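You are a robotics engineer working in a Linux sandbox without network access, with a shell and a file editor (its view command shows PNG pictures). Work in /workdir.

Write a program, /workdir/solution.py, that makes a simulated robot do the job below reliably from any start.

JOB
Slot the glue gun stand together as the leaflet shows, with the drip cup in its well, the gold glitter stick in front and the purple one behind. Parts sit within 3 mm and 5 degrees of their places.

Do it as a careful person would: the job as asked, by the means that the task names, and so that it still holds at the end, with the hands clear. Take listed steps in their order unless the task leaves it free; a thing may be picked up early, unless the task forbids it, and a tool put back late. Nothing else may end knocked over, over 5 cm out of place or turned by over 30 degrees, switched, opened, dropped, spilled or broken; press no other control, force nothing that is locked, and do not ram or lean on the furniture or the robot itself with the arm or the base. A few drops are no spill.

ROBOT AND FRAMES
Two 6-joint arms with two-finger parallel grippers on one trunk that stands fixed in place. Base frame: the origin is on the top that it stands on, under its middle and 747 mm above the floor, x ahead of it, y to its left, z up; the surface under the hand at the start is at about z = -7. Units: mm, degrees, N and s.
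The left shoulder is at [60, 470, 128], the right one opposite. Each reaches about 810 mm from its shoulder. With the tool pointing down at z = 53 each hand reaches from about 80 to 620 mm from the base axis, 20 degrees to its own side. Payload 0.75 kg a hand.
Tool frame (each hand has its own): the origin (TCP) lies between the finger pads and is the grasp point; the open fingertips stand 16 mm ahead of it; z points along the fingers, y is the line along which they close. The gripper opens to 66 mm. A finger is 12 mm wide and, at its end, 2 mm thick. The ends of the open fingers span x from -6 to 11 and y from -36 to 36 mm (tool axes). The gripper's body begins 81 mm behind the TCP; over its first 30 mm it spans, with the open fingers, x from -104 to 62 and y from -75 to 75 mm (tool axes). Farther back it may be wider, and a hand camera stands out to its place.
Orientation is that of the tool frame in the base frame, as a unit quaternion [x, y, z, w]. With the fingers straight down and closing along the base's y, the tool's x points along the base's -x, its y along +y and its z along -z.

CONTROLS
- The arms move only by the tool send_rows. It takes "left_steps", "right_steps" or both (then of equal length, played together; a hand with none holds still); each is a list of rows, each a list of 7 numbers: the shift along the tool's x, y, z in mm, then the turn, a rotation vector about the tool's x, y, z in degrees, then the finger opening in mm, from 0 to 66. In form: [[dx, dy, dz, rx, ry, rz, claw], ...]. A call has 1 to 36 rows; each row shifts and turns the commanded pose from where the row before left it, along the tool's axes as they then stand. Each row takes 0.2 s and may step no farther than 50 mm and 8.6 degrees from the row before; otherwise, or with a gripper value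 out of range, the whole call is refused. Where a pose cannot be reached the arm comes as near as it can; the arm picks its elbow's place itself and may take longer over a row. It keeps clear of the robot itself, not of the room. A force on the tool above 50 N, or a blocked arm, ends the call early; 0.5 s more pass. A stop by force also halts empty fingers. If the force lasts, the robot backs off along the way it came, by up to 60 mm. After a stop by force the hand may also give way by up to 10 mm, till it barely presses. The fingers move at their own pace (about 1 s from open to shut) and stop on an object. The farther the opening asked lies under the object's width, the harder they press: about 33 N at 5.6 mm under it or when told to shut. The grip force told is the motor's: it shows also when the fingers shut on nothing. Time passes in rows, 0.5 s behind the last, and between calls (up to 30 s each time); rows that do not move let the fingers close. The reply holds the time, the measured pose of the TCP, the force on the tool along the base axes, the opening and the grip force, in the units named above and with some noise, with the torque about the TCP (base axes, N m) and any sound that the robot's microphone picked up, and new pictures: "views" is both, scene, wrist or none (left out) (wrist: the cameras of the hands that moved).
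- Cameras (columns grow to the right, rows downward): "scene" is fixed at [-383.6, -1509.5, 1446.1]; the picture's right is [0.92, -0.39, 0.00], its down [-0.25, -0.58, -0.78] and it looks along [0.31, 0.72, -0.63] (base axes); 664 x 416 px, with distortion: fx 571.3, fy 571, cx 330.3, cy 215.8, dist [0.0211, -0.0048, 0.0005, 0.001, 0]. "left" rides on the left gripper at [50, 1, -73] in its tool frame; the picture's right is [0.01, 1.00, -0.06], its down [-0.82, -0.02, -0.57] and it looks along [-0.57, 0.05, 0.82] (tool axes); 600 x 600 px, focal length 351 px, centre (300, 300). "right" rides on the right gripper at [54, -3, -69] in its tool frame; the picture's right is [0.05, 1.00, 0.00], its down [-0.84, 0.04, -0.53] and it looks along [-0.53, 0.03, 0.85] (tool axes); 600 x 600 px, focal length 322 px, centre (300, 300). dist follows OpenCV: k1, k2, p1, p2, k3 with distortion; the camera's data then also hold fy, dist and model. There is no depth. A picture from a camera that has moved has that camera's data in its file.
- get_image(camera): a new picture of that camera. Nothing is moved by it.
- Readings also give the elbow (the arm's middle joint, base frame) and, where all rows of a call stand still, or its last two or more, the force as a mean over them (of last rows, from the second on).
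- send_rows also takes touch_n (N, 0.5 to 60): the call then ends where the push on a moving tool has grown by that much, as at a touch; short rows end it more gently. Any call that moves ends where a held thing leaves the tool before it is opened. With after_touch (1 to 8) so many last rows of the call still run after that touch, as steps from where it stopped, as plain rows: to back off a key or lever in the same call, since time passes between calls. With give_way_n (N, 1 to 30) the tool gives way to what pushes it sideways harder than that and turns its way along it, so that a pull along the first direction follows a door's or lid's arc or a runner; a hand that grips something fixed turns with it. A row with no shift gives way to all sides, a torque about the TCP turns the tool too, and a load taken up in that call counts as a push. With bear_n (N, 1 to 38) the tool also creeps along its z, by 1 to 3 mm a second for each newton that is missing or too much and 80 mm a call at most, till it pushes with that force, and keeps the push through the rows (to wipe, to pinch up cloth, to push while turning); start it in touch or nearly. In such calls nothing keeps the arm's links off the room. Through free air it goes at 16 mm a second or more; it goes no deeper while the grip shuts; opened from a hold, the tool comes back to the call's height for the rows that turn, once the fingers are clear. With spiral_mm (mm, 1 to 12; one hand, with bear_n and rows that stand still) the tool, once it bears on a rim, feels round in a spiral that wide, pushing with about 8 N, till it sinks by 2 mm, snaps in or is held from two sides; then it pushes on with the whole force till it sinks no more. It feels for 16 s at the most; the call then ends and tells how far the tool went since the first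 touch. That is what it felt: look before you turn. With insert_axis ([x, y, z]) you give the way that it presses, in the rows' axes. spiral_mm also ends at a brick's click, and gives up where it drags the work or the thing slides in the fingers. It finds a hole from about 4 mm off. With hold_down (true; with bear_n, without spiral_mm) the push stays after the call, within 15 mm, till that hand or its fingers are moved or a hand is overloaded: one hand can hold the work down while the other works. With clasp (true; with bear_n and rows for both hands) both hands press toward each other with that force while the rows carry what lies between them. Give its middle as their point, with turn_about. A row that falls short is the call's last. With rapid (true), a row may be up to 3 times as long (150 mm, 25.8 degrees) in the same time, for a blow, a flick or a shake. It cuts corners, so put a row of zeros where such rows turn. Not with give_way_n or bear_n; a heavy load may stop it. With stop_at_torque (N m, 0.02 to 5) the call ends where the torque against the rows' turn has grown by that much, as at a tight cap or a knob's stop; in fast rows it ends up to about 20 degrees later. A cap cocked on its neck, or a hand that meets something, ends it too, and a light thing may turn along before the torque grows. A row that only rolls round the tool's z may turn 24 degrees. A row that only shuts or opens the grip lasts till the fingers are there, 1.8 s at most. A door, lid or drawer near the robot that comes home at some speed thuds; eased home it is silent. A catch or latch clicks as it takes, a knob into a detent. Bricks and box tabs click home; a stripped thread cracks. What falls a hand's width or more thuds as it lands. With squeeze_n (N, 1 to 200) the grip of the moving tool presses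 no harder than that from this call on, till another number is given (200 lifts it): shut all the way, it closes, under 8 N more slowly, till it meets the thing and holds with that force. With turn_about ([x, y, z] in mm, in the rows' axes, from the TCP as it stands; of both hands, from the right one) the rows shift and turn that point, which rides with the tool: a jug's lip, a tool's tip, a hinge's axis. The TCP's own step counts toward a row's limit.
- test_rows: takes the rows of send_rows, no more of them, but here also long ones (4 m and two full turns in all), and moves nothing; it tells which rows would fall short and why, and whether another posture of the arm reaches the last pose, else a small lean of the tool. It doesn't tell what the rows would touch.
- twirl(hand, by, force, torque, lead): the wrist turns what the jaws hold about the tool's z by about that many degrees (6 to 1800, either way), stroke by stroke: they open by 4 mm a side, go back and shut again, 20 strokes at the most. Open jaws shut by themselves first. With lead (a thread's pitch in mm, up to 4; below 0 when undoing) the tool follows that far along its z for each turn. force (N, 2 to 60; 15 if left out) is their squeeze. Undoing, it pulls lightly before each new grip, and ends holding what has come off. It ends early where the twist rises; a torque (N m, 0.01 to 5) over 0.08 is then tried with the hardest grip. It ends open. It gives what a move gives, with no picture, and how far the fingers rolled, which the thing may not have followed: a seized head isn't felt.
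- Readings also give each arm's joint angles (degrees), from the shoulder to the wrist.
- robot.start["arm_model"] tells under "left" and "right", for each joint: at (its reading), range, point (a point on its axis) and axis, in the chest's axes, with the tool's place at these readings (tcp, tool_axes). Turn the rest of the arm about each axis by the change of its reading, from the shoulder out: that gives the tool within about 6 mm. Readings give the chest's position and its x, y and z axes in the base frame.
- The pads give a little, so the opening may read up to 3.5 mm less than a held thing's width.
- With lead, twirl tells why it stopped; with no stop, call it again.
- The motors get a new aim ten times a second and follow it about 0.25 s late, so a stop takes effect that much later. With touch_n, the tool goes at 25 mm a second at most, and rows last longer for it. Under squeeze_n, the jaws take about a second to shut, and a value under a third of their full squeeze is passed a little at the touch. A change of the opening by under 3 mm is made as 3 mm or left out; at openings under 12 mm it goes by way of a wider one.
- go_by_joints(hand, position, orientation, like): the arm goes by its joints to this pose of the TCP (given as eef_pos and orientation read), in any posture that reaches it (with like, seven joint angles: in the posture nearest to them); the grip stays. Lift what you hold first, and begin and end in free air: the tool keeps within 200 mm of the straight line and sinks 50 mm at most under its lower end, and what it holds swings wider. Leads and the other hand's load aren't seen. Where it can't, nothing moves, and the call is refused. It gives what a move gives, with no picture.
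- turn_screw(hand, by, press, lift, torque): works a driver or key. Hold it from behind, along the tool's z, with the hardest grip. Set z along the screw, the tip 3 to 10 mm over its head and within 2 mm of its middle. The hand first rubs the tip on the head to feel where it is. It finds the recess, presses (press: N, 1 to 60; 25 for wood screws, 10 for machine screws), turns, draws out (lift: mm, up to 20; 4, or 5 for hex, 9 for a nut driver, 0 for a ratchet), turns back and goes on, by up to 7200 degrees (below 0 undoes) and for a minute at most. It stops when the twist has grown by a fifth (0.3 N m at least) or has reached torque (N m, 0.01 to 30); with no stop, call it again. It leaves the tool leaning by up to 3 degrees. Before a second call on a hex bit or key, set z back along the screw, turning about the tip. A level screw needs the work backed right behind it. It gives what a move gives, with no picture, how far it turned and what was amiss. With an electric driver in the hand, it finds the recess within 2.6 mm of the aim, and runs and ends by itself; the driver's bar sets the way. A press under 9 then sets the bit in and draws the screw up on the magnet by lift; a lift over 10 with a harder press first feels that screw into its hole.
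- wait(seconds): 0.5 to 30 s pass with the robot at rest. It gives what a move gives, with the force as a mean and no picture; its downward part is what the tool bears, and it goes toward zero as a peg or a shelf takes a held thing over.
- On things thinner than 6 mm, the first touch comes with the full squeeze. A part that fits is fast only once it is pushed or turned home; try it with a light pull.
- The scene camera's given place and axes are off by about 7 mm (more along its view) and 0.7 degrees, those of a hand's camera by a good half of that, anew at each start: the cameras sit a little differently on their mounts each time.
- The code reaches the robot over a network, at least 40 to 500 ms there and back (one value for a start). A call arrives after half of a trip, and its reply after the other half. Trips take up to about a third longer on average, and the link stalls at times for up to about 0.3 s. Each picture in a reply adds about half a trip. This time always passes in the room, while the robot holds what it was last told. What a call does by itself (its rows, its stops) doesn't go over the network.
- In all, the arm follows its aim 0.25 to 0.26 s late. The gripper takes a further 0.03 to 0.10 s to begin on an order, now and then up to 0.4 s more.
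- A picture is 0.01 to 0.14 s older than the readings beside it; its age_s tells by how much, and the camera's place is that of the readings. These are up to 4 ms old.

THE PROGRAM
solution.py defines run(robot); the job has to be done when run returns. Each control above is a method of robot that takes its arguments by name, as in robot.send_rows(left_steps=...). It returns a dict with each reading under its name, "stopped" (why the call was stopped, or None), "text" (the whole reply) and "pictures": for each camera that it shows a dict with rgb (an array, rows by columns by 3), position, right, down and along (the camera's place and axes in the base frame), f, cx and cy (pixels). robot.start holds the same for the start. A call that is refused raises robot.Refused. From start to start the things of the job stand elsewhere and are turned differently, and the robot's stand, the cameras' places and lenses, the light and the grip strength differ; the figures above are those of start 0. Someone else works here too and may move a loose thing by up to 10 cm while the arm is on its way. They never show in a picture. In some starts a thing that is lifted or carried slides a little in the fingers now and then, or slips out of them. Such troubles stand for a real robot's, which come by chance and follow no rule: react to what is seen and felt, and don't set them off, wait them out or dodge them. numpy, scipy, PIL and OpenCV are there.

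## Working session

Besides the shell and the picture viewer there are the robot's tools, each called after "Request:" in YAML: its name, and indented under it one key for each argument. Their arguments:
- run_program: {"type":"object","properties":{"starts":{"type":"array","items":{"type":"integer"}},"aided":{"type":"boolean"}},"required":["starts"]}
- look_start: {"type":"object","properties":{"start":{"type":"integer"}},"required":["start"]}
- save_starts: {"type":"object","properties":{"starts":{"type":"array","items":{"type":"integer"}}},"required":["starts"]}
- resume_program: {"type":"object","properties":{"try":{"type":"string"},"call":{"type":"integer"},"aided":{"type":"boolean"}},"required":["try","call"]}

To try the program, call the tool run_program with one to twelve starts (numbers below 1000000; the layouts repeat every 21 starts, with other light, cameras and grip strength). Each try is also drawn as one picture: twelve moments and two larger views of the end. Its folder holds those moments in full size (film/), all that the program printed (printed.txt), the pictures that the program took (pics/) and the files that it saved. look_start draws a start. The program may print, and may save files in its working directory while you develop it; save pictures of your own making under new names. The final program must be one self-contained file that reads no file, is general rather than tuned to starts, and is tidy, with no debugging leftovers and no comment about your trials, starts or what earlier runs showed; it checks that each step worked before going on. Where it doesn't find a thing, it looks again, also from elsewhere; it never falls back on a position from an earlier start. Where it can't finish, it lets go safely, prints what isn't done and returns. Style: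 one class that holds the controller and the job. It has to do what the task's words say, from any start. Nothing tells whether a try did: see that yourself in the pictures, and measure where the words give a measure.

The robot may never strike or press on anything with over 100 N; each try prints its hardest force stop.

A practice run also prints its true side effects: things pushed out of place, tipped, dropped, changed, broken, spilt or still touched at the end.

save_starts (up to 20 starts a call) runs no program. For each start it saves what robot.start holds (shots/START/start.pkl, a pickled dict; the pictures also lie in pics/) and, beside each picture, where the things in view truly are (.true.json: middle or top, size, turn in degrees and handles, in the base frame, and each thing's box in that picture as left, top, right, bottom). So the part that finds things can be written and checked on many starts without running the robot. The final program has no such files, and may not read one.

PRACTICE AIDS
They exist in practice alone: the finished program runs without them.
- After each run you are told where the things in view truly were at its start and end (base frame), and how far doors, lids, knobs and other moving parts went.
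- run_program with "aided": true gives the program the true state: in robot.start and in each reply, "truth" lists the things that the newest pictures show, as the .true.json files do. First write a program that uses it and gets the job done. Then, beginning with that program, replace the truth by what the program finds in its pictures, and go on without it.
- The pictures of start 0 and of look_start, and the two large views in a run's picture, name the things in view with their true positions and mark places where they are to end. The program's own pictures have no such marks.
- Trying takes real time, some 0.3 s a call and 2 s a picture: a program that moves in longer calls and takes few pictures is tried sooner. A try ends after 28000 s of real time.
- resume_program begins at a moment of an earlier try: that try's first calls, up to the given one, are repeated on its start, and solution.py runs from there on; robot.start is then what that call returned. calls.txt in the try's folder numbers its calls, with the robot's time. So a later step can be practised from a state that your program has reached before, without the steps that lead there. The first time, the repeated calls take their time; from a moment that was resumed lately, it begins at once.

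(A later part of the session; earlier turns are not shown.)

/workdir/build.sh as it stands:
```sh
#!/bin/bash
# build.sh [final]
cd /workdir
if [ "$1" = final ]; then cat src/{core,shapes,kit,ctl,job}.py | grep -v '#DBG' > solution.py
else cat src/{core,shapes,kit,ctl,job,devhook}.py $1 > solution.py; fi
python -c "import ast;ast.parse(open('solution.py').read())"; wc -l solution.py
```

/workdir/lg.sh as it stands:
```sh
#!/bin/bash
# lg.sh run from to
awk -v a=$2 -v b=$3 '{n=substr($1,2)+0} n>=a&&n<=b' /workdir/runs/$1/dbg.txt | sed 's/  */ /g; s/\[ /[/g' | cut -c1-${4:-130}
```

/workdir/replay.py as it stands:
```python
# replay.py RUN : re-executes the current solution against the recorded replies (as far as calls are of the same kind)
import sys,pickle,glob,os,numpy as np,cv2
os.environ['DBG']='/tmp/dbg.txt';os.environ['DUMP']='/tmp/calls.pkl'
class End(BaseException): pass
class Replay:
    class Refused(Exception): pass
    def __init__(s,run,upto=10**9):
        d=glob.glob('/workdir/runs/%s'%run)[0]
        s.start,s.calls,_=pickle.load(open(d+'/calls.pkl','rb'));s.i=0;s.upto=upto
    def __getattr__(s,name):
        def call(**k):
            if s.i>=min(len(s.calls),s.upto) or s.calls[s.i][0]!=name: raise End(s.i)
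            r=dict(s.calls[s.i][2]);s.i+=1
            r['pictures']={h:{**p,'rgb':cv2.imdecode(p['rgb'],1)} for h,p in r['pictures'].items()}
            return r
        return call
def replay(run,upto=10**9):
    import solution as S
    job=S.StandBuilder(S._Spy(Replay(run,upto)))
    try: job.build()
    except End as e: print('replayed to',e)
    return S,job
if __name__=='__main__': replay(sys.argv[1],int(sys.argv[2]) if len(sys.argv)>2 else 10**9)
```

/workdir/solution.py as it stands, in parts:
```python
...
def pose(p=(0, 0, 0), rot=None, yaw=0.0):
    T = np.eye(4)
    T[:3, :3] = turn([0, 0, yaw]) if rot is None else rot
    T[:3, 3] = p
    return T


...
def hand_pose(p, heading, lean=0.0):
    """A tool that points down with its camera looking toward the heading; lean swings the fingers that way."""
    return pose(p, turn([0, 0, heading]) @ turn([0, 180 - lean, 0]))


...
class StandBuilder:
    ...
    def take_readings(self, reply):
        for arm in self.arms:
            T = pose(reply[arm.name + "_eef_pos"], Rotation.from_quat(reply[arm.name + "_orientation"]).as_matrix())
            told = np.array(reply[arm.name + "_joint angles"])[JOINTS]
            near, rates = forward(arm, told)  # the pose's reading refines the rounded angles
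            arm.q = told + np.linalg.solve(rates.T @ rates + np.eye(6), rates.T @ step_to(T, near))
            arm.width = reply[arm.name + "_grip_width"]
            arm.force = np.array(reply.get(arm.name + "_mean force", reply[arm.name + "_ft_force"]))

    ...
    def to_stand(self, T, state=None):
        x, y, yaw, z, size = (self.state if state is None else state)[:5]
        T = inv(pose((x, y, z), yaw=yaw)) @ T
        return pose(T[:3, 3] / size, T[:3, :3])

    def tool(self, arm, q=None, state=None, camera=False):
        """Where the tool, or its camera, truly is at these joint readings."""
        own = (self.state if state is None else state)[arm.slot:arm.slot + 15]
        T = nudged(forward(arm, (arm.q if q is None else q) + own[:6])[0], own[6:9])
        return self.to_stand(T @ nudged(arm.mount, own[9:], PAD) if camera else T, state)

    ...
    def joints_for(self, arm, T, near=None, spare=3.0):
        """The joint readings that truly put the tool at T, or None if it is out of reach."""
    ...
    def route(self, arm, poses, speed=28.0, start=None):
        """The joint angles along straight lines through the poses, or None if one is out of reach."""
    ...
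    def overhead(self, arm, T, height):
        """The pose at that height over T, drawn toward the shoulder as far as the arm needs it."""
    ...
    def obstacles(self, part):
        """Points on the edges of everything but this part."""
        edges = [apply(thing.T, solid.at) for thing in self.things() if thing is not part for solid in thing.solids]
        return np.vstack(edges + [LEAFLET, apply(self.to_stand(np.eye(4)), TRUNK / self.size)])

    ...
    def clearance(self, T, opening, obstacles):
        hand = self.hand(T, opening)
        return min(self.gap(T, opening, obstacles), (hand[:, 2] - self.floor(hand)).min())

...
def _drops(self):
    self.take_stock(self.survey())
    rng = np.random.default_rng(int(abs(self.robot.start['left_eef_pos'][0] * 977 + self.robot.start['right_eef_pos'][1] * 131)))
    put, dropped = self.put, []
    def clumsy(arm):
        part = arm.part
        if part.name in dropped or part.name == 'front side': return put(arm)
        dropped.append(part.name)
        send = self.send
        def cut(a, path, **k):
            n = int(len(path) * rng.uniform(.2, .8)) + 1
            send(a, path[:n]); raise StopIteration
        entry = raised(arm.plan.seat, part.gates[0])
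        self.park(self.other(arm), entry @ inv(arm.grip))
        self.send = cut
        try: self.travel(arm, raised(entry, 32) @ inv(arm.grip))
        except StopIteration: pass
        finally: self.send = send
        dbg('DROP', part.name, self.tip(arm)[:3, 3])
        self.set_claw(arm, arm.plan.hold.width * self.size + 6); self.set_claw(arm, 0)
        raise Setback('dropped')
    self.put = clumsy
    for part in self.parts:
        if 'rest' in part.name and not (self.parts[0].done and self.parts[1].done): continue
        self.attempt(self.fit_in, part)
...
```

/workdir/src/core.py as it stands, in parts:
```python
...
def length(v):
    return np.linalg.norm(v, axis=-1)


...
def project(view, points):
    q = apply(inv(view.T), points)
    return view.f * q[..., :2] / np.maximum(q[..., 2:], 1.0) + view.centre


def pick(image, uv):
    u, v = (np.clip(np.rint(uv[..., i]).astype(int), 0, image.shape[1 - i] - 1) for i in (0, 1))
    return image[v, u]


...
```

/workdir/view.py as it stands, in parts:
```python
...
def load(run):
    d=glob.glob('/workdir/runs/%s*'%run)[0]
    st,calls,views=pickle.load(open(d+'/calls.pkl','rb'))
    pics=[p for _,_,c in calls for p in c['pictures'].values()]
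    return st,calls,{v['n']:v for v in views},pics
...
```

```bash
cd /workdir && cat > t21.py <<'EOF'
from view import *
ims=[]
xs,zs=np.meshgrid(np.arange(-60,260,1.25),np.arange(130,-22,-1.25));P=np.dstack([xs,262+0.3*zs,zs])
for d in sorted(glob.glob('runs/012_*'))+sorted(glob.glob('runs/016_*')):
    st,calls,views,pics=load(d[5:]);best=None
    for n,v in views.items():
        w=Record(T=v['T'],f=v['f'],centre=v['centre']);fr=np.unpackbits(v['free']).reshape(600,600)>0
        sc=pick(fr,project(w,P[::6,::6])).mean()/length(v['T'][:3,3]-[100,250,60])**.5
        if best is None or sc>best[0]: best=(sc,n,w)
    rgb=cv2.imdecode(pics[best[1]]['rgb'],1)
    ims.append(cv2.remap(rgb,project(best[2],P).astype('f4'),None,cv2.INTER_CUBIC)[...,::-1])
cv2.imwrite('/tmp/m.png',np.vstack([np.hstack(ims[i:i+4]) for i in range(0,16,4)]))
EOF
python t21.py
```

```text
(no output)
```

View /tmp/m.png

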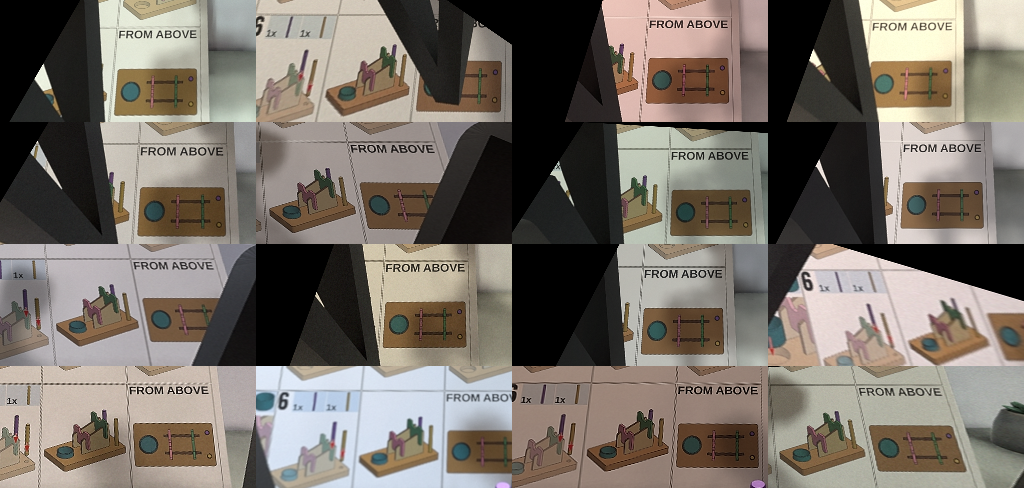

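```bash
cd /workdir && ./build.sh && mkdir -p old/src_017 && cp src/* old/src_017/
```

```text
1448 solution.py
```

Request:
run_program:
  starts: [2111,2112,2114,2116,2117,2119,4201,4204,4206,4207,4213,4218]

```text
start 2111: the program ran to its end; ended at 445 s after 287 calls; force stops 0; side effects: none; picture: runs/017_start2111/film.png
truly, at the start (base frame, mm): stand side middle [264.0, 181.0, 48.0], turned -89.0 degrees; stand side middle [345.0, 182.0, 48.0], turned -89.0 degrees; nozzle rest middle [286.0, -269.0, 27.0], turned 179.0 degrees; barrel rest middle [294.0, -219.0, 34.0], turned -179.0 degrees; drip cup middle [439.0, -34.0, 16.0], turned -4.0 degrees; gold glitter stick middle [423.0, -214.0, 55.0], turned -7.0 degrees; purple glitter stick middle [423.0, -260.0, 55.0], turned -163.0 degrees; stand base middle [310.0, -38.0, 12.0], turned -89.0 degrees; glue gun stand project board middle [349.0, -37.0, 8.0], turned -89.0 degrees; glue gun stand leaflet middle [621.0, -33.0, 128.0], turned -89.0 degrees
truly, at the end (base frame, mm): stand side middle [290.0, -57.0, 50.0], turned -89.0 degrees; stand side middle [332.0, -57.0, 50.0], turned -89.0 degrees; nozzle rest middle [310.0, -29.0, 60.0], turned -179.0 degrees; barrel rest middle [311.0, -84.0, 82.0], turned -179.0 degrees; drip cup middle [310.0, 23.0, 21.0], turned 56.0 degrees; gold glitter stick middle [283.0, -120.0, 56.0], turned 51.0 degrees; purple glitter stick middle [341.0, -119.0, 56.0], turned -42.0 degrees; stand base middle [310.0, -38.0, 12.0], turned -89.0 degrees; glue gun stand project board middle [348.0, -37.0, 8.0], turned -89.0 degrees; yellow t-shirt middle [265.0, 518.0, 30.0], its own corners (two of the hem, then the upper outer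 ends) [[205.0, 492.0, -4.0], [255.0, 540.0, -4.0], [371.0, 508.0, -4.0], [290.0, 479.0, -4.0]], the middle of its top edge [281.0, 496.0, 72.0], 17% lying open; clear tub middle [541.0, 515.0, 61.0], turned -137.0 degrees; glue gun stand leaflet middle [621.0, -33.0, 128.0], turned -89.0 degrees

start 2112: the program ran to its end; ended at 4 s after 1 calls; force stops 0; side effects: none; picture: runs/017_start2112/film.png
truly, at the start (base frame, mm): stand side middle [271.0, 178.0, 45.0], turned -94.0 degrees; stand side middle [350.0, 172.0, 45.0], turned -94.0 degrees; nozzle rest middle [261.0, -282.0, 28.0], turned 176.0 degrees; barrel rest middle [266.0, -212.0, 31.0], turned 176.0 degrees; drip cup middle [395.0, 19.0, 13.0], turned 3.0 degrees; gold glitter stick middle [391.0, -217.0, 51.0], turned 111.0 degrees; purple glitter stick middle [388.0, -262.0, 51.0], turned 179.0 degrees; stand base middle [298.0, -38.0, 10.0], turned -94.0 degrees; glue gun stand project board middle [334.0, -41.0, 5.0], turned -94.0 degrees; glue gun stand leaflet middle [607.0, -60.0, 126.0], turned -94.0 degrees
truly, at the end (base frame, mm): stand side middle [271.0, 178.0, 45.0], turned -94.0 degrees; stand side middle [350.0, 172.0, 45.0], turned -94.0 degrees; nozzle rest middle [261.0, -282.0, 28.0], turned 176.0 degrees; barrel rest middle [266.0, -212.0, 31.0], turned 176.0 degrees; drip cup middle [395.0, 19.0, 13.0], turned 3.0 degrees; gold glitter stick middle [391.0, -217.0, 51.0], turned 111.0 degrees; purple glitter stick middle [388.0, -262.0, 51.0], turned 179.0 degrees; stand base middle [298.0, -38.0, 10.0], turned -94.0 degrees; glue gun stand project board middle [334.0, -41.0, 5.0], turned -94.0 degrees; glue gun stand leaflet middle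 [607.0, -60.0, 126.0], turned -94.0 degrees; brush pot middle [588.0, -470.0, 40.0], turned -88.0 degrees
the left hand has no free way
not in place: back side, front side, nozzle rest, barrel rest, drip cup, gold stick, purple stick

start 2114: the program did not end by itself; ended at 244 s after 171 calls; force stops 0; side effects: gs dish is still touched; picture: runs/017_start2114/film.png
truly, at the start (base frame, mm): stand side middle [280.0, 104.0, 53.0], turned -93.0 degrees; stand side middle [363.0, 100.0, 53.0], turned -93.0 degrees; nozzle rest middle [285.0, -305.0, 35.0], turned -3.0 degrees; barrel rest middle [281.0, -378.0, 38.0], turned -3.0 degrees; drip cup middle [436.0, 49.0, 20.0], turned -56.0 degrees; gold glitter stick middle [416.0, -308.0, 60.0], turned 79.0 degrees; purple glitter stick middle [414.0, -354.0, 60.0], turned 140.0 degrees; yellow t-shirt middle [303.0, 436.0, 33.0], its own corners (two of the hem, then the upper outer ends) [[242.0, 414.0, 0.0], [295.0, 459.0, 0.0], [409.0, 420.0, 0.0], [326.0, 396.0, -1.0]], the middle of its top edge [318.0, 413.0, 75.0], 17% lying open; stand base middle [313.0, -122.0, 16.0], turned -93.0 degrees; glue gun stand project board middle [352.0, -123.0, 11.0], turned -93.0 degrees; glue gun stand leaflet middle [624.0, -137.0, 131.0], turned -93.0 degrees
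truly, at the end (base frame, mm): stand side middle [291.0, -140.0, 55.0], turned -93.0 degrees; stand side middle [334.0, -142.0, 55.0], turned -93.0 degrees; nozzle rest middle [314.0, -112.0, 64.0], turned -3.0 degrees; barrel rest middle [311.0, -168.0, 87.0], turned -3.0 degrees; drip cup middle [316.0, -57.0, 42.0], turned -115.0 degrees; gold glitter stick middle [416.0, -308.0, 60.0], turned 79.0 degrees; purple glitter stick middle [414.0, -354.0, 60.0], turned 140.0 degrees; stand base middle [313.0, -122.0, 16.0], turned -93.0 degrees; glue gun stand project board middle [352.0, -123.0, 11.0], turned -93.0 degrees; glue gun stand leaflet middle [624.0, -137.0, 131.0], turned -93.0 degrees

start 2116: the program ran to its end; ended at 483 s after 293 calls; force stops 0; side effects: none; picture: runs/017_start2116/film.png
truly, at the start (base frame, mm): stand side middle [262.0, 196.0, 49.0], turned -88.0 degrees; stand side middle [347.0, 199.0, 49.0], turned -88.0 degrees; nozzle rest middle [302.0, -296.0, 31.0], turned -178.0 degrees; barrel rest middle [300.0, -221.0, 34.0], turned -178.0 degrees; drip cup middle [427.0, 78.0, 15.0], turned -131.0 degrees; gold glitter stick middle [434.0, -213.0, 56.0], turned -151.0 degrees; purple glitter stick middle [436.0, -261.0, 56.0], turned -7.0 degrees; stand base middle [314.0, -31.0, 11.0], turned -88.0 degrees; glue gun stand project board middle [354.0, -30.0, 6.0], turned -88.0 degrees; glue gun stand leaflet middle [624.0, -7.0, 126.0], turned -87.0 degrees
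truly, at the end (base frame, mm): stand side middle [293.0, -52.0, 51.0], turned -88.0 degrees; stand side middle [337.0, -50.0, 51.0], turned -88.0 degrees; nozzle rest middle [314.0, -21.0, 61.0], turned -178.0 degrees; barrel rest middle [316.0, -79.0, 84.0], turned -178.0 degrees; drip cup middle [313.0, 32.0, 20.0], turned -133.0 degrees; gold glitter stick middle [287.0, -116.0, 57.0], turned -86.0 degrees; purple glitter stick middle [347.0, -114.0, 57.0], turned 112.0 degrees; stand base middle [314.0, -31.0, 11.0], turned -88.0 degrees; yellow t-shirt middle [261.0, 523.0, 28.0], its own corners (two of the hem, then the upper outer ends) [[202.0, 497.0, -6.0], [251.0, 546.0, -6.0], [367.0, 516.0, -6.0], [286.0, 485.0, -6.0]], the middle of its top edge [277.0, 502.0, 70.0], 17% lying open; glue gun stand project board middle [354.0, -30.0, 6.0], turned -88.0 degrees; grey-potted succulent middle [670.0, -390.0, 45.0], turned 143.0 degrees; glue gun stand leaflet middle [624.0, -7.0, 126.0], turned -87.0 degrees
the left hand was stopped

start 2117: the program ran to its end; ended at 419 s after 256 calls; force stops 0; side effects: none; picture: runs/017_start2117/film.png
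truly, at the start (base frame, mm): stand side middle [281.0, 86.0, 52.0], turned -92.0 degrees; stand side middle [361.0, 83.0, 52.0], turned -92.0 degrees; nozzle rest middle [289.0, -310.0, 35.0], turned 178.0 degrees; barrel rest middle [286.0, -381.0, 38.0], turned 178.0 degrees; drip cup middle [445.0, -108.0, 20.0], turned 90.0 degrees; gold glitter stick middle [416.0, -312.0, 59.0], turned -29.0 degrees; purple glitter stick middle [414.0, -357.0, 59.0], turned -80.0 degrees; stand base middle [315.0, -132.0, 16.0], turned -92.0 degrees; glue gun stand project board middle [352.0, -134.0, 12.0], turned -92.0 degrees; glue gun stand leaflet middle [625.0, -145.0, 132.0], turned -92.0 degrees
truly, at the end (base frame, mm): stand side middle [294.0, -150.0, 54.0], turned -92.0 degrees; stand side middle [336.0, -152.0, 54.0], turned -92.0 degrees; nozzle rest middle [316.0, -122.0, 64.0], turned 178.0 degrees; barrel rest middle [314.0, -177.0, 85.0], turned 178.0 degrees; drip cup middle [319.0, -72.0, 25.0], turned 90.0 degrees; gold glitter stick middle [284.0, -212.0, 60.0], turned 26.0 degrees; purple glitter stick middle [340.0, -214.0, 60.0], turned 23.0 degrees; stand base middle [316.0, -132.0, 16.0], turned -92.0 degrees; glue gun stand project board middle [352.0, -134.0, 12.0], turned -92.0 degrees; yellow t-shirt middle [298.0, 425.0, 34.0], its own corners (two of the hem, then the upper outer ends) [[238.0, 403.0, 1.0], [290.0, 448.0, 1.0], [404.0, 410.0, 1.0], [321.0, 385.0, 0.0]], the middle of its top edge [313.0, 403.0, 76.0], 17% lying open; glue gun stand leaflet middle [625.0, -145.0, 132.0], turned -92.0 degrees

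start 2119: the program ran to its end; ended at 430 s after 252 calls; force stops 0; side effects: none; picture: runs/017_start2119/film.png
truly, at the start (base frame, mm): stand side middle [270.0, 80.0, 45.0], turned -87.0 degrees; stand side middle [352.0, 85.0, 45.0], turned -87.0 degrees; nozzle rest middle [323.0, -392.0, 27.0], turned -177.0 degrees; barrel rest middle [315.0, -349.0, 26.0], turned -160.0 degrees; drip cup middle [440.0, -95.0, 12.0], turned -55.0 degrees; gold glitter stick middle [448.0, -309.0, 51.0], turned 163.0 degrees; purple glitter stick middle [450.0, -355.0, 51.0], turned 125.0 degrees; cactus middle [511.0, 435.0, 71.0], turned 50.0 degrees; yellow t-shirt middle [256.0, 416.0, 26.0], its own corners (two of the hem, then the upper outer ends) [[198.0, 388.0, -8.0], [245.0, 438.0, -8.0], [362.0, 411.0, -8.0], [283.0, 378.0, -8.0]], the middle of its top edge [273.0, 395.0, 68.0], 17% lying open; white-potted succulent middle [626.0, 307.0, 43.0], turned 56.0 degrees; stand base middle [327.0, -137.0, 8.0], turned -87.0 degrees; glue gun stand project board middle [365.0, -135.0, 4.0], turned -87.0 degrees
truly, at the end (base frame, mm): stand side middle [308.0, -157.0, 46.0], turned -87.0 degrees; stand side middle [350.0, -155.0, 46.0], turned -87.0 degrees; nozzle rest middle [327.0, -127.0, 56.0], turned -177.0 degrees; barrel rest middle [330.0, -183.0, 78.0], turned -176.0 degrees; drip cup middle [325.0, -76.0, 17.0], turned 5.0 degrees; gold glitter stick middle [304.0, -220.0, 52.0], turned -137.0 degrees; purple glitter stick middle [361.0, -217.0, 52.0], turned -116.0 degrees; stand base middle [328.0, -137.0, 8.0], turned -87.0 degrees; glue gun stand project board middle [365.0, -135.0, 4.0], turned -87.0 degrees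; yellow t-shirt middle [256.0, 416.0, 26.0], its own corners (two of the hem, then the upper outer ends) [[198.0, 388.0, -8.0], [245.0, 438.0, -8.0], [362.0, 411.0, -8.0], [283.0, 378.0, -8.0]], the middle of its top edge [273.0, 395.0, 68.0], 17% lying open; cactus middle [511.0, 435.0, 71.0], turned 50.0 degrees; white-potted succulent middle [626.0, 307.0, 43.0], turned 56.0 degrees; cactus middle [676.0, -442.0, 71.0], turned -9.0 degrees; glue gun stand leaflet middle [630.0, -105.0, 123.0], turned -87.0 degrees

start 4201: the program ran to its end; ended at 472 s after 285 calls; force stops 0; side effects: none; picture: runs/017_start4201/film.png
truly, at the start (base frame, mm): stand side middle [295.0, 179.0, 47.0], turned -93.0 degrees; stand side middle [375.0, 175.0, 47.0], turned -93.0 degrees; nozzle rest middle [297.0, -219.0, 30.0], turned 177.0 degrees; barrel rest middle [293.0, -290.0, 33.0], turned 177.0 degrees; drip cup middle [421.0, 81.0, 15.0], turned 19.0 degrees; gold glitter stick middle [425.0, -222.0, 53.0], turned -97.0 degrees; purple glitter stick middle [422.0, -268.0, 53.0], turned 164.0 degrees; stand base middle [325.0, -41.0, 11.0], turned -93.0 degrees; glue gun stand project board middle [363.0, -43.0, 7.0], turned -93.0 degrees; glue gun stand leaflet middle [622.0, -99.0, 126.0], turned -93.0 degrees; brush pot middle [111.0, 279.0, 41.0], turned -34.0 degrees; grey-potted succulent middle [681.0, 249.0, 46.0], turned 44.0 degrees
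truly, at the end (base frame, mm): stand side middle [305.0, -60.0, 49.0], turned -93.0 degrees; stand side middle [346.0, -62.0, 49.0], turned -93.0 degrees; nozzle rest middle [327.0, -33.0, 58.0], turned 177.0 degrees; barrel rest middle [324.0, -87.0, 80.0], turned 177.0 degrees; drip cup middle [331.0, 19.0, 19.0], turned 32.0 degrees; gold glitter stick middle [294.0, -120.0, 54.0], turned -38.0 degrees; purple glitter stick middle [351.0, -123.0, 54.0], turned -106.0 degrees; brush pot middle [111.0, 279.0, 41.0], turned -34.0 degrees; stand base middle [326.0, -42.0, 11.0], turned -93.0 degrees; glue gun stand project board middle [363.0, -43.0, 7.0], turned -93.0 degrees; yellow t-shirt middle [317.0, 517.0, 29.0], its own corners (two of the hem, then the upper outer ends) [[256.0, 495.0, -5.0], [309.0, 540.0, -5.0], [422.0, 500.0, -5.0], [339.0, 476.0, -5.0]], the middle of its top edge [332.0, 494.0, 70.0], 17% lying open; glue gun stand leaflet middle [622.0, -99.0, 126.0], turned -93.0 degrees; grey-potted succulent middle [681.0, 249.0, 46.0], turned 44.0 degrees

start 4204: the program ran to its end; ended at 386 s after 257 calls; force stops 0; side effects: none; picture: runs/017_start4204/film.png
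truly, at the start (base frame, mm): stand side middle [290.0, 162.0, 47.0], turned -94.0 degrees; stand side middle [374.0, 156.0, 47.0], turned -94.0 degrees; nozzle rest middle [286.0, -254.0, 29.0], turned -4.0 degrees; barrel rest middle [281.0, -328.0, 32.0], turned -4.0 degrees; drip cup middle [428.0, -15.0, 13.0], turned 178.0 degrees; gold glitter stick middle [420.0, -259.0, 53.0], turned -151.0 degrees; purple glitter stick middle [416.0, -307.0, 53.0], turned -138.0 degrees; stand base middle [319.0, -68.0, 9.0], turned -94.0 degrees; glue gun stand project board middle [358.0, -71.0, 4.0], turned -94.0 degrees; glue gun stand leaflet middle [628.0, -73.0, 124.0], turned -94.0 degrees
truly, at the end (base frame, mm): stand side middle [296.0, -85.0, 48.0], turned -94.0 degrees; stand side middle [340.0, -88.0, 48.0], turned -94.0 degrees; nozzle rest middle [320.0, -57.0, 58.0], turned -4.0 degrees; barrel rest middle [316.0, -114.0, 81.0], turned -4.0 degrees; drip cup middle [324.0, -3.0, 18.0], turned -166.0 degrees; gold glitter stick middle [284.0, -149.0, 54.0], turned -91.0 degrees; purple glitter stick middle [343.0, -153.0, 54.0], turned -18.0 degrees; stand base middle [319.0, -67.0, 9.0], turned -94.0 degrees; yellow t-shirt middle [321.0, 490.0, 26.0], its own corners (two of the hem, then the upper outer ends) [[259.0, 469.0, -8.0], [313.0, 513.0, -8.0], [425.0, 471.0, -7.0], [342.0, 449.0, -8.0]], the middle of its top edge [335.0, 467.0, 68.0], 17% lying open; glue gun stand project board middle [358.0, -71.0, 4.0], turned -94.0 degrees; glue gun stand leaflet middle [628.0, -73.0, 124.0], turned -94.0 degrees; clear tub middle [625.0, 499.0, 57.0], turned -43.0 degrees

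start 4206: the program ran to its end; ended at 409 s after 282 calls; force stops 0; side effects: none; picture: runs/017_start4206/film.png
truly, at the start (base frame, mm): stand side middle [267.0, 151.0, 51.0], turned -88.0 degrees; stand side middle [350.0, 154.0, 51.0], turned -88.0 degrees; nozzle rest middle [305.0, -258.0, 33.0], turned -178.0 degrees; barrel rest middle [307.0, -331.0, 36.0], turned -178.0 degrees; drip cup middle [398.0, 89.0, 18.0], turned 67.0 degrees; gold glitter stick middle [436.0, -250.0, 58.0], turned 3.0 degrees; purple glitter stick middle [438.0, -296.0, 58.0], turned 154.0 degrees; stand base middle [318.0, -72.0, 14.0], turned -88.0 degrees; glue gun stand project board middle [357.0, -71.0, 9.0], turned -88.0 degrees; glue gun stand leaflet middle [632.0, -69.0, 129.0], turned -89.0 degrees
truly, at the end (base frame, mm): stand side middle [297.0, -90.0, 53.0], turned -88.0 degrees; stand side middle [340.0, -89.0, 53.0], turned -88.0 degrees; nozzle rest middle [318.0, -61.0, 63.0], turned -178.0 degrees; barrel rest middle [320.0, -117.0, 85.0], turned -178.0 degrees; drip cup middle [317.0, -8.0, 23.0], turned 61.0 degrees; gold glitter stick middle [292.0, -154.0, 59.0], turned 63.0 degrees; purple glitter stick middle [350.0, -152.0, 59.0], turned -85.0 degrees; stand base middle [318.0, -70.0, 14.0], turned -88.0 degrees; yellow t-shirt middle [263.0, 483.0, 31.0], its own corners (two of the hem, then the upper outer ends) [[204.0, 456.0, -2.0], [253.0, 505.0, -2.0], [369.0, 475.0, -2.0], [289.0, 444.0, -3.0]], the middle of its top edge [280.0, 462.0, 73.0], 17% lying open; glue gun stand project board middle [357.0, -71.0, 9.0], turned -88.0 degrees; glue gun stand leaflet middle [632.0, -69.0, 129.0], turned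 -89.0 degrees

start 4207: the program ran to its end; ended at 425 s after 306 calls; force stops 0; side effects: none; picture: runs/017_start4207/film.png
truly, at the start (base frame, mm): stand side middle [301.0, 180.0, 47.0], turned -94.0 degrees; stand side middle [383.0, 174.0, 47.0], turned -94.0 degrees; nozzle rest middle [288.0, -319.0, 25.0], turned -180.0 degrees; barrel rest middle [296.0, -227.0, 32.0], turned 176.0 degrees; drip cup middle [459.0, 44.0, 14.0], turned 140.0 degrees; gold glitter stick middle [427.0, -233.0, 53.0], turned -11.0 degrees; purple glitter stick middle [423.0, -279.0, 53.0], turned -159.0 degrees; stand base middle [329.0, -45.0, 10.0], turned -94.0 degrees; glue gun stand project board middle [367.0, -48.0, 6.0], turned -94.0 degrees; glue gun stand leaflet middle [638.0, -94.0, 125.0], turned -94.0 degrees
truly, at the end (base frame, mm): stand side middle [306.0, -63.0, 49.0], turned -94.0 degrees; stand side middle [349.0, -66.0, 49.0], turned -94.0 degrees; nozzle rest middle [329.0, -36.0, 58.0], turned 176.0 degrees; barrel rest middle [325.0, -92.0, 81.0], turned 176.0 degrees; drip cup middle [334.0, 16.0, 19.0], turned 85.0 degrees; gold glitter stick middle [293.0, -125.0, 54.0], turned 49.0 degrees; purple glitter stick middle [351.0, -130.0, 54.0], turned -38.0 degrees; stand base middle [328.0, -45.0, 10.0], turned -94.0 degrees; glue gun stand project board middle [367.0, -48.0, 6.0], turned -94.0 degrees; yellow t-shirt middle [331.0, 512.0, 27.0], its own corners (two of the hem, then the upper outer ends) [[270.0, 492.0, -6.0], [323.0, 535.0, -6.0], [436.0, 494.0, -6.0], [353.0, 471.0, -7.0]], the middle of its top edge [345.0, 489.0, 69.0], 17% lying open; glue gun stand leaflet middle [638.0, -94.0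, 125.0], turned -94.0 degrees; cactus middle [669.0, 387.0, 73.0], turned -92.0 degrees
the front side is not where it was

start 4213: the program ran to its end; ended at 423 s after 258 calls; force stops 0; side effects: none; picture: runs/017_start4213/film.png
truly, at the start (base frame, mm): stand side middle [282.0, 80.0, 46.0], turned -90.0 degrees; stand side middle [362.0, 80.0, 46.0], turned -90.0 degrees; nozzle rest middle [302.0, -362.0, 25.0], turned 180.0 degrees; barrel rest middle [307.0, -313.0, 32.0], turned -180.0 degrees; drip cup middle [426.0, 25.0, 14.0], turned -12.0 degrees; gold glitter stick middle [433.0, -309.0, 52.0], turned -117.0 degrees; purple glitter stick middle [433.0, -354.0, 52.0], turned 26.0 degrees; stand base middle [325.0, -135.0, 10.0], turned -90.0 degrees; glue gun stand project board middle [363.0, -135.0, 6.0], turned -90.0 degrees; glue gun stand leaflet middle [632.0, -125.0, 126.0], turned -89.0 degrees; yellow t-shirt middle [285.0, 421.0, 28.0], its own corners (two of the hem, then the upper outer ends) [[225.0, 396.0, -5.0], [275.0, 443.0, -5.0], [391.0, 410.0, -5.0], [309.0, 382.0, -6.0]], the middle of its top edge [301.0, 399.0, 70.0], 17% lying open
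truly, at the end (base frame, mm): stand side middle [304.0, -155.0, 48.0], turned -89.0 degrees; stand side middle [345.0, -155.0, 48.0], turned -90.0 degrees; nozzle rest middle [324.0, -127.0, 57.0], turned -179.0 degrees; barrel rest middle [325.0, -181.0, 79.0], turned -179.0 degrees; drip cup middle [324.0, -76.0, 19.0], turned -71.0 degrees; gold glitter stick middle [297.0, -216.0, 53.0], turned -57.0 degrees; purple glitter stick middle [353.0, -216.0, 53.0], turned 147.0 degrees; stand base middle [324.0, -136.0, 10.0], turned -90.0 degrees; glue gun stand project board middle [363.0, -135.0, 6.0], turned -90.0 degrees; yellow t-shirt middle [285.0, 421.0, 28.0], its own corners (two of the hem, then the upper outer ends) [[225.0, 396.0, -5.0], [275.0, 443.0, -5.0], [391.0, 410.0, -5.0], [309.0, 382.0, -6.0]], the middle of its top edge [301.0, 399.0, 70.0], 17% lying open; glue gun stand leaflet middle [632.0, -125.0, 126.0], turned -89.0 degrees

start 4218: the program ran to its end; ended at 409 s after 258 calls; force stops 0; side effects: none; picture: runs/017_start4218/film.png
truly, at the start (base frame, mm): stand side middle [278.0, 192.0, 53.0], turned -89.0 degrees; stand side middle [359.0, 193.0, 53.0], turned -89.0 degrees; nozzle rest middle [307.0, -278.0, 35.0], turned -179.0 degrees; barrel rest middle [306.0, -206.0, 38.0], turned -179.0 degrees; drip cup middle [396.0, 154.0, 20.0], turned 152.0 degrees; gold glitter stick middle [434.0, -201.0, 59.0], turned 76.0 degrees; purple glitter stick middle [435.0, -247.0, 59.0], turned 106.0 degrees; stand base middle [323.0, -26.0, 16.0], turned -89.0 degrees; glue gun stand project board middle [361.0, -25.0, 12.0], turned -89.0 degrees; glue gun stand leaflet middle [626.0, 14.0, 132.0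], turned -88.0 degrees
truly, at the end (base frame, mm): stand side middle [303.0, -45.0, 54.0], turned -89.0 degrees; stand side middle [345.0, -45.0, 54.0], turned -89.0 degrees; nozzle rest middle [323.0, -17.0, 64.0], turned -179.0 degrees; barrel rest middle [324.0, -72.0, 86.0], turned -179.0 degrees; drip cup middle [323.0, 35.0, 25.0], turned 97.0 degrees; gold glitter stick middle [296.0, -107.0, 60.0], turned 138.0 degrees; purple glitter stick middle [353.0, -106.0, 60.0], turned -164.0 degrees; stand base middle [323.0, -26.0, 16.0], turned -89.0 degrees; glue gun stand project board middle [361.0, -25.0, 12.0], turned -89.0 degrees; yellow t-shirt middle [279.0, 530.0, 34.0], its own corners (two of the hem, then the upper outer ends) [[220.0, 505.0, 1.0], [270.0, 553.0, 1.0], [385.0, 520.0, 1.0], [304.0, 491.0, 0.0]], the middle of its top edge [295.0, 509.0, 76.0], 17% lying open; glue gun stand leaflet middle [626.0, 14.0, 132.0], turned -88.0 degrees; grey-potted succulent middle [668.0, -401.0, 52.0], turned -113.0 degrees
```

```bash
cd /workdir; ls -la runs/017_start2114; cat runs/017_start2114/printed.txt | tail; tail -3 runs/017_start2114/calls.txt; tail -6 runs/017_start2114/dbg.txt | cut -c1-160; grep -h "real time" runs/017_*/dbg.txt; for s in 2116 4207; do grep -B4 SETBACK runs/017_start$s/dbg.txt | sed 's/  */ /g' | cut -c1-170; done
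```

```text
total 1624
drwxr-xr-x  4 agent agent    4096 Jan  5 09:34 .
drwxr-xr-x 66 agent agent    4096 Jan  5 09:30 ..
-rw-r--r--  1 agent agent    3584 Jan  1  1970 calls.txt
-rw-r--r--  1 agent agent   22878 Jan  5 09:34 dbg.txt
drwxr-xr-x  2 agent agent    4096 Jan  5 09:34 film
-rw-r--r--  1 agent agent 1532393 Jan  1  1970 film.png
drwxr-xr-x  2 agent agent    4096 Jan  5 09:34 pics
-rw-r--r--  1 agent agent       0 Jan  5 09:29 printed.txt
-rw-r--r--  1 agent agent   76035 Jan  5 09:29 solution.py
169 243.9 s send_rows
170 244.0 s get_image
171 244.3 s get_image
[167]    watch step [ 0.03  0.15 -0.07 -0.03  0.06  0.  ] sd [0.13 0.09 0.15 0.36 0.27 0.  ]
[168]   creep z 24.0 miss [ 1.94 -1.1   7.57 -0.31 -1.01  0.33] trail [0. 0. 0.] F [ 2.8 -5.   2.4]
[169]   creep z 14.0 miss [ 2.85 -1.75  6.75 -0.46 -1.17 -0.07] trail [ 2.85 -1.75  6.75] F [-2.9  5.9  0.9]
[170]    cal base m0.84 n189 [ 0.   -0.05  0.11 -0.02 -0.02 -0.02]
[170] look #50 right k0.973 board [ 0.06 -0.23 -0.02]
[171]    cal base m0.73 n184 [ 1.39 -0.55  2.53  0.16 -0.16  0.21]
[287] real time 501.76 cpu 40.71
[1] real time 3.68 cpu 0.69
[293] real time 525.56 cpu 42.57
[256] real time 490.99 cpu 37.00
[252] real time 473.70 cpu 39.50
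[285] real time 527.57 cpu 37.96
[257] real time 437.77 cpu 36.95
[282] real time 485.10 cpu 38.95
[306] real time 505.73 cpu 48.82
[258] real time 465.93 cpu 39.26
[258] real time 478.05 cpu 41.49
[169] creep z 16.9 miss [ 0.25 -1.05 -0.82 -0.22 0.02 0.08] trail [-0.1 -0.52 -3.79] F [ 0.8 -1.6 4.2]
[170] grip 44.90 [-0.45 -0.46 -2.6 -0.32 0.2 -0.06] [-1.9 2.15 2.37]
[171] TEXT stopped in row 6 (left hand): the held thing left the tool; the commanded pose is now the measured one
[171] STOP left stopped in row 6 (left hand): the held thing left the tool; the commanded pose is now the measured one False [ -0.36 1.76 -13.1 0.9 1.04 0.21]
[171] SETBACK the left hand was stopped
[62] cal racks m0.79 n252 [-0.06 -0.2 -0.3 0. 0.03 -0.03]
[62] look #16 left k0.970 board [ 0.09 -0.02 0.02]
[62] confirm front side m0.64 n197 c0.08 [-78.65 -60.1 -26.05] [-103.01 -3.17 -147.54] False
[62] take step [-0.3 6.58 4.56 1.19 -1.33 0.62]
[62] SETBACK the front side is not where it was
```

```bash
cd /workdir && cat /sys/fs/cgroup/memory.events /sys/fs/cgroup/memory.max /sys/fs/cgroup/memory.peak 2>&1 | head; free -m; dmesg 2>/dev/null | tail -3; /usr/bin/time -v python replay.py 017_start2111 2>&1 | grep -E "Maximum res|replayed|Elapsed" || python - <<'EOF'
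import resource,replay
replay.replay('017_start2111');print(resource.getrusage(resource.RUSAGE_SELF).ru_maxrss/1024)
EOF
./lg.sh 017_start4207 8 62 | grep -E "front side|find|plan|look" | cut -c1-110 | awk 'NR<14 || /True|find|plan/' | head -50
```

```text
cat: /sys/fs/cgroup/memory.events: No such file or directory
cat: /sys/fs/cgroup/memory.max: No such file or directory
cat: /sys/fs/cgroup/memory.peak: No such file or directory
               total        used        free      shared  buff/cache   available
Mem:            3983         283        3767          13         113        3700
Swap:              0           0           0
481.24609375
[9] look #3 right k0.973 board [-0.04 -0.13 0.01]
[10] confirm front side m0.76 n1015 c0.68 [-230.23 -45.12 -13.82] [0.11 0.12 -0.15] True
[11] look #4 left k0.973 board [-0.05 -0.14 0.01]
[12] look #5 right k0.974 board [-0.01 -0.13 0.02]
[12] confirm front side m0.79 n573 c0.59 [-230.13 -45.2 -13.82] [-0.02 0.11 -0.06] False
[12] confirm front side m0.77 n539 c0.59 [-229.87 -45.2 -14. ] [-0.04 -0.04 -0.07] False
[12] confirm front side m0.82 n521 c0.73 [-229.91 40.06 -14.01] [0.06 -0.08 -0.1 ] False
[12] confirm front side m0.19 n587 c0.30 [19.72 15.8 -12.05] [0.35 -0.02 -0.96] False
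[12] confirm front side m0.22 n587 c0.49 [20.11 -24.22 -12.06] [0.35 0.03 -0.72] False
[12] confirm front side m0.31 n398 c0.59 [42.59 188.51 96.84] [-98.79 -77.96 116.26] False
[12] confirm front side m0.31 n417 c0.61 [38.75 193.79 105.57] [-101. -95.13 109.93] False
[12] confirm front side m0.32 n390 c0.63 [44.44 197.04 105.62] [-101.33 -93.35 109. ] False
[12] confirm front side m0.32 n396 c0.59 [42.71 188.33 96.4 ] [-98.43 -77.47 116.59] False
[12] plan back side left lean 20 (1, 0, 46) w 6 final 9.86
[60] confirm front side m0.59 n330 c0.66 [-82.55 -52.63 -28.46] [100.86 2.14 147.66] True
[60] confirm front side m0.53 n227 c0.73 [-84.59 -52.88 -42.44] [82.62 2.19 158.6 ] True
[60] confirm front side m0.60 n340 c0.66 [-82.63 -52.68 -28.63] [100.65 2.18 147.84] True
[60] plan front side left lean 7 (32, 0, 42) w 6 5.05
```

```bash
cd /workdir && cat > t20.py <<'EOF'
import replay,numpy as np
S,j=replay.replay('017_start2112')
from solution import *
a=j.left;print(j.robot.start['left_eef_pos'],a.q,j.tool(a)[:3,3],a.limits.T)
x, y, _ = j.to_stand(pose((300, 0, 0)))[:3, 3];T=hand_pose((-(270-x/3), y, 220), 5)
up, over = (j.overhead(a, X, 155) for X in (j.tool(a, a.goal), T))
print(j.route(a,[up]),j.joints_for(a,over,spare=0),j.clearance(up,66,j.obstacles(None)),j.clearance(over,66,j.obstacles(None)))
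import glob,pickle
P=[pickle.load(open(f,'rb'))[0] for f in glob.glob('runs/01[27]*/calls.pkl')]+[pickle.load(open(f,'rb')) for f in glob.glob('shots/*/start.pkl')]
for h in('left','right'): X=np.array([p[h+'_eef_pos'] for p in P]);print(X.min(0),X.max(0))
EOF
python t20.py
```

```text
the left hand has no free way
not in place: back side, front side, nozzle rest, barrel rest, drip cup, gold stick, purple stick
[351.3, 25.0, 212.8] [ 56.79  50.25  12.36  -0.01 118.27  56.45] [-77.24  37.5  198.13] [[-175. -104.    2. -175. -105. -175.]
 [ 175.   70.  178.  175.  126.  175.]]
None [ 45.17  -3.62  93.19  -0.03  90.45 -39.88] 40.0 40.0
[282.3  -5.9 202.9] [396.3 469.8 268.3]
[ 274.6 -748.1  206.2] [ 442.3 -127.6  350.7]
```

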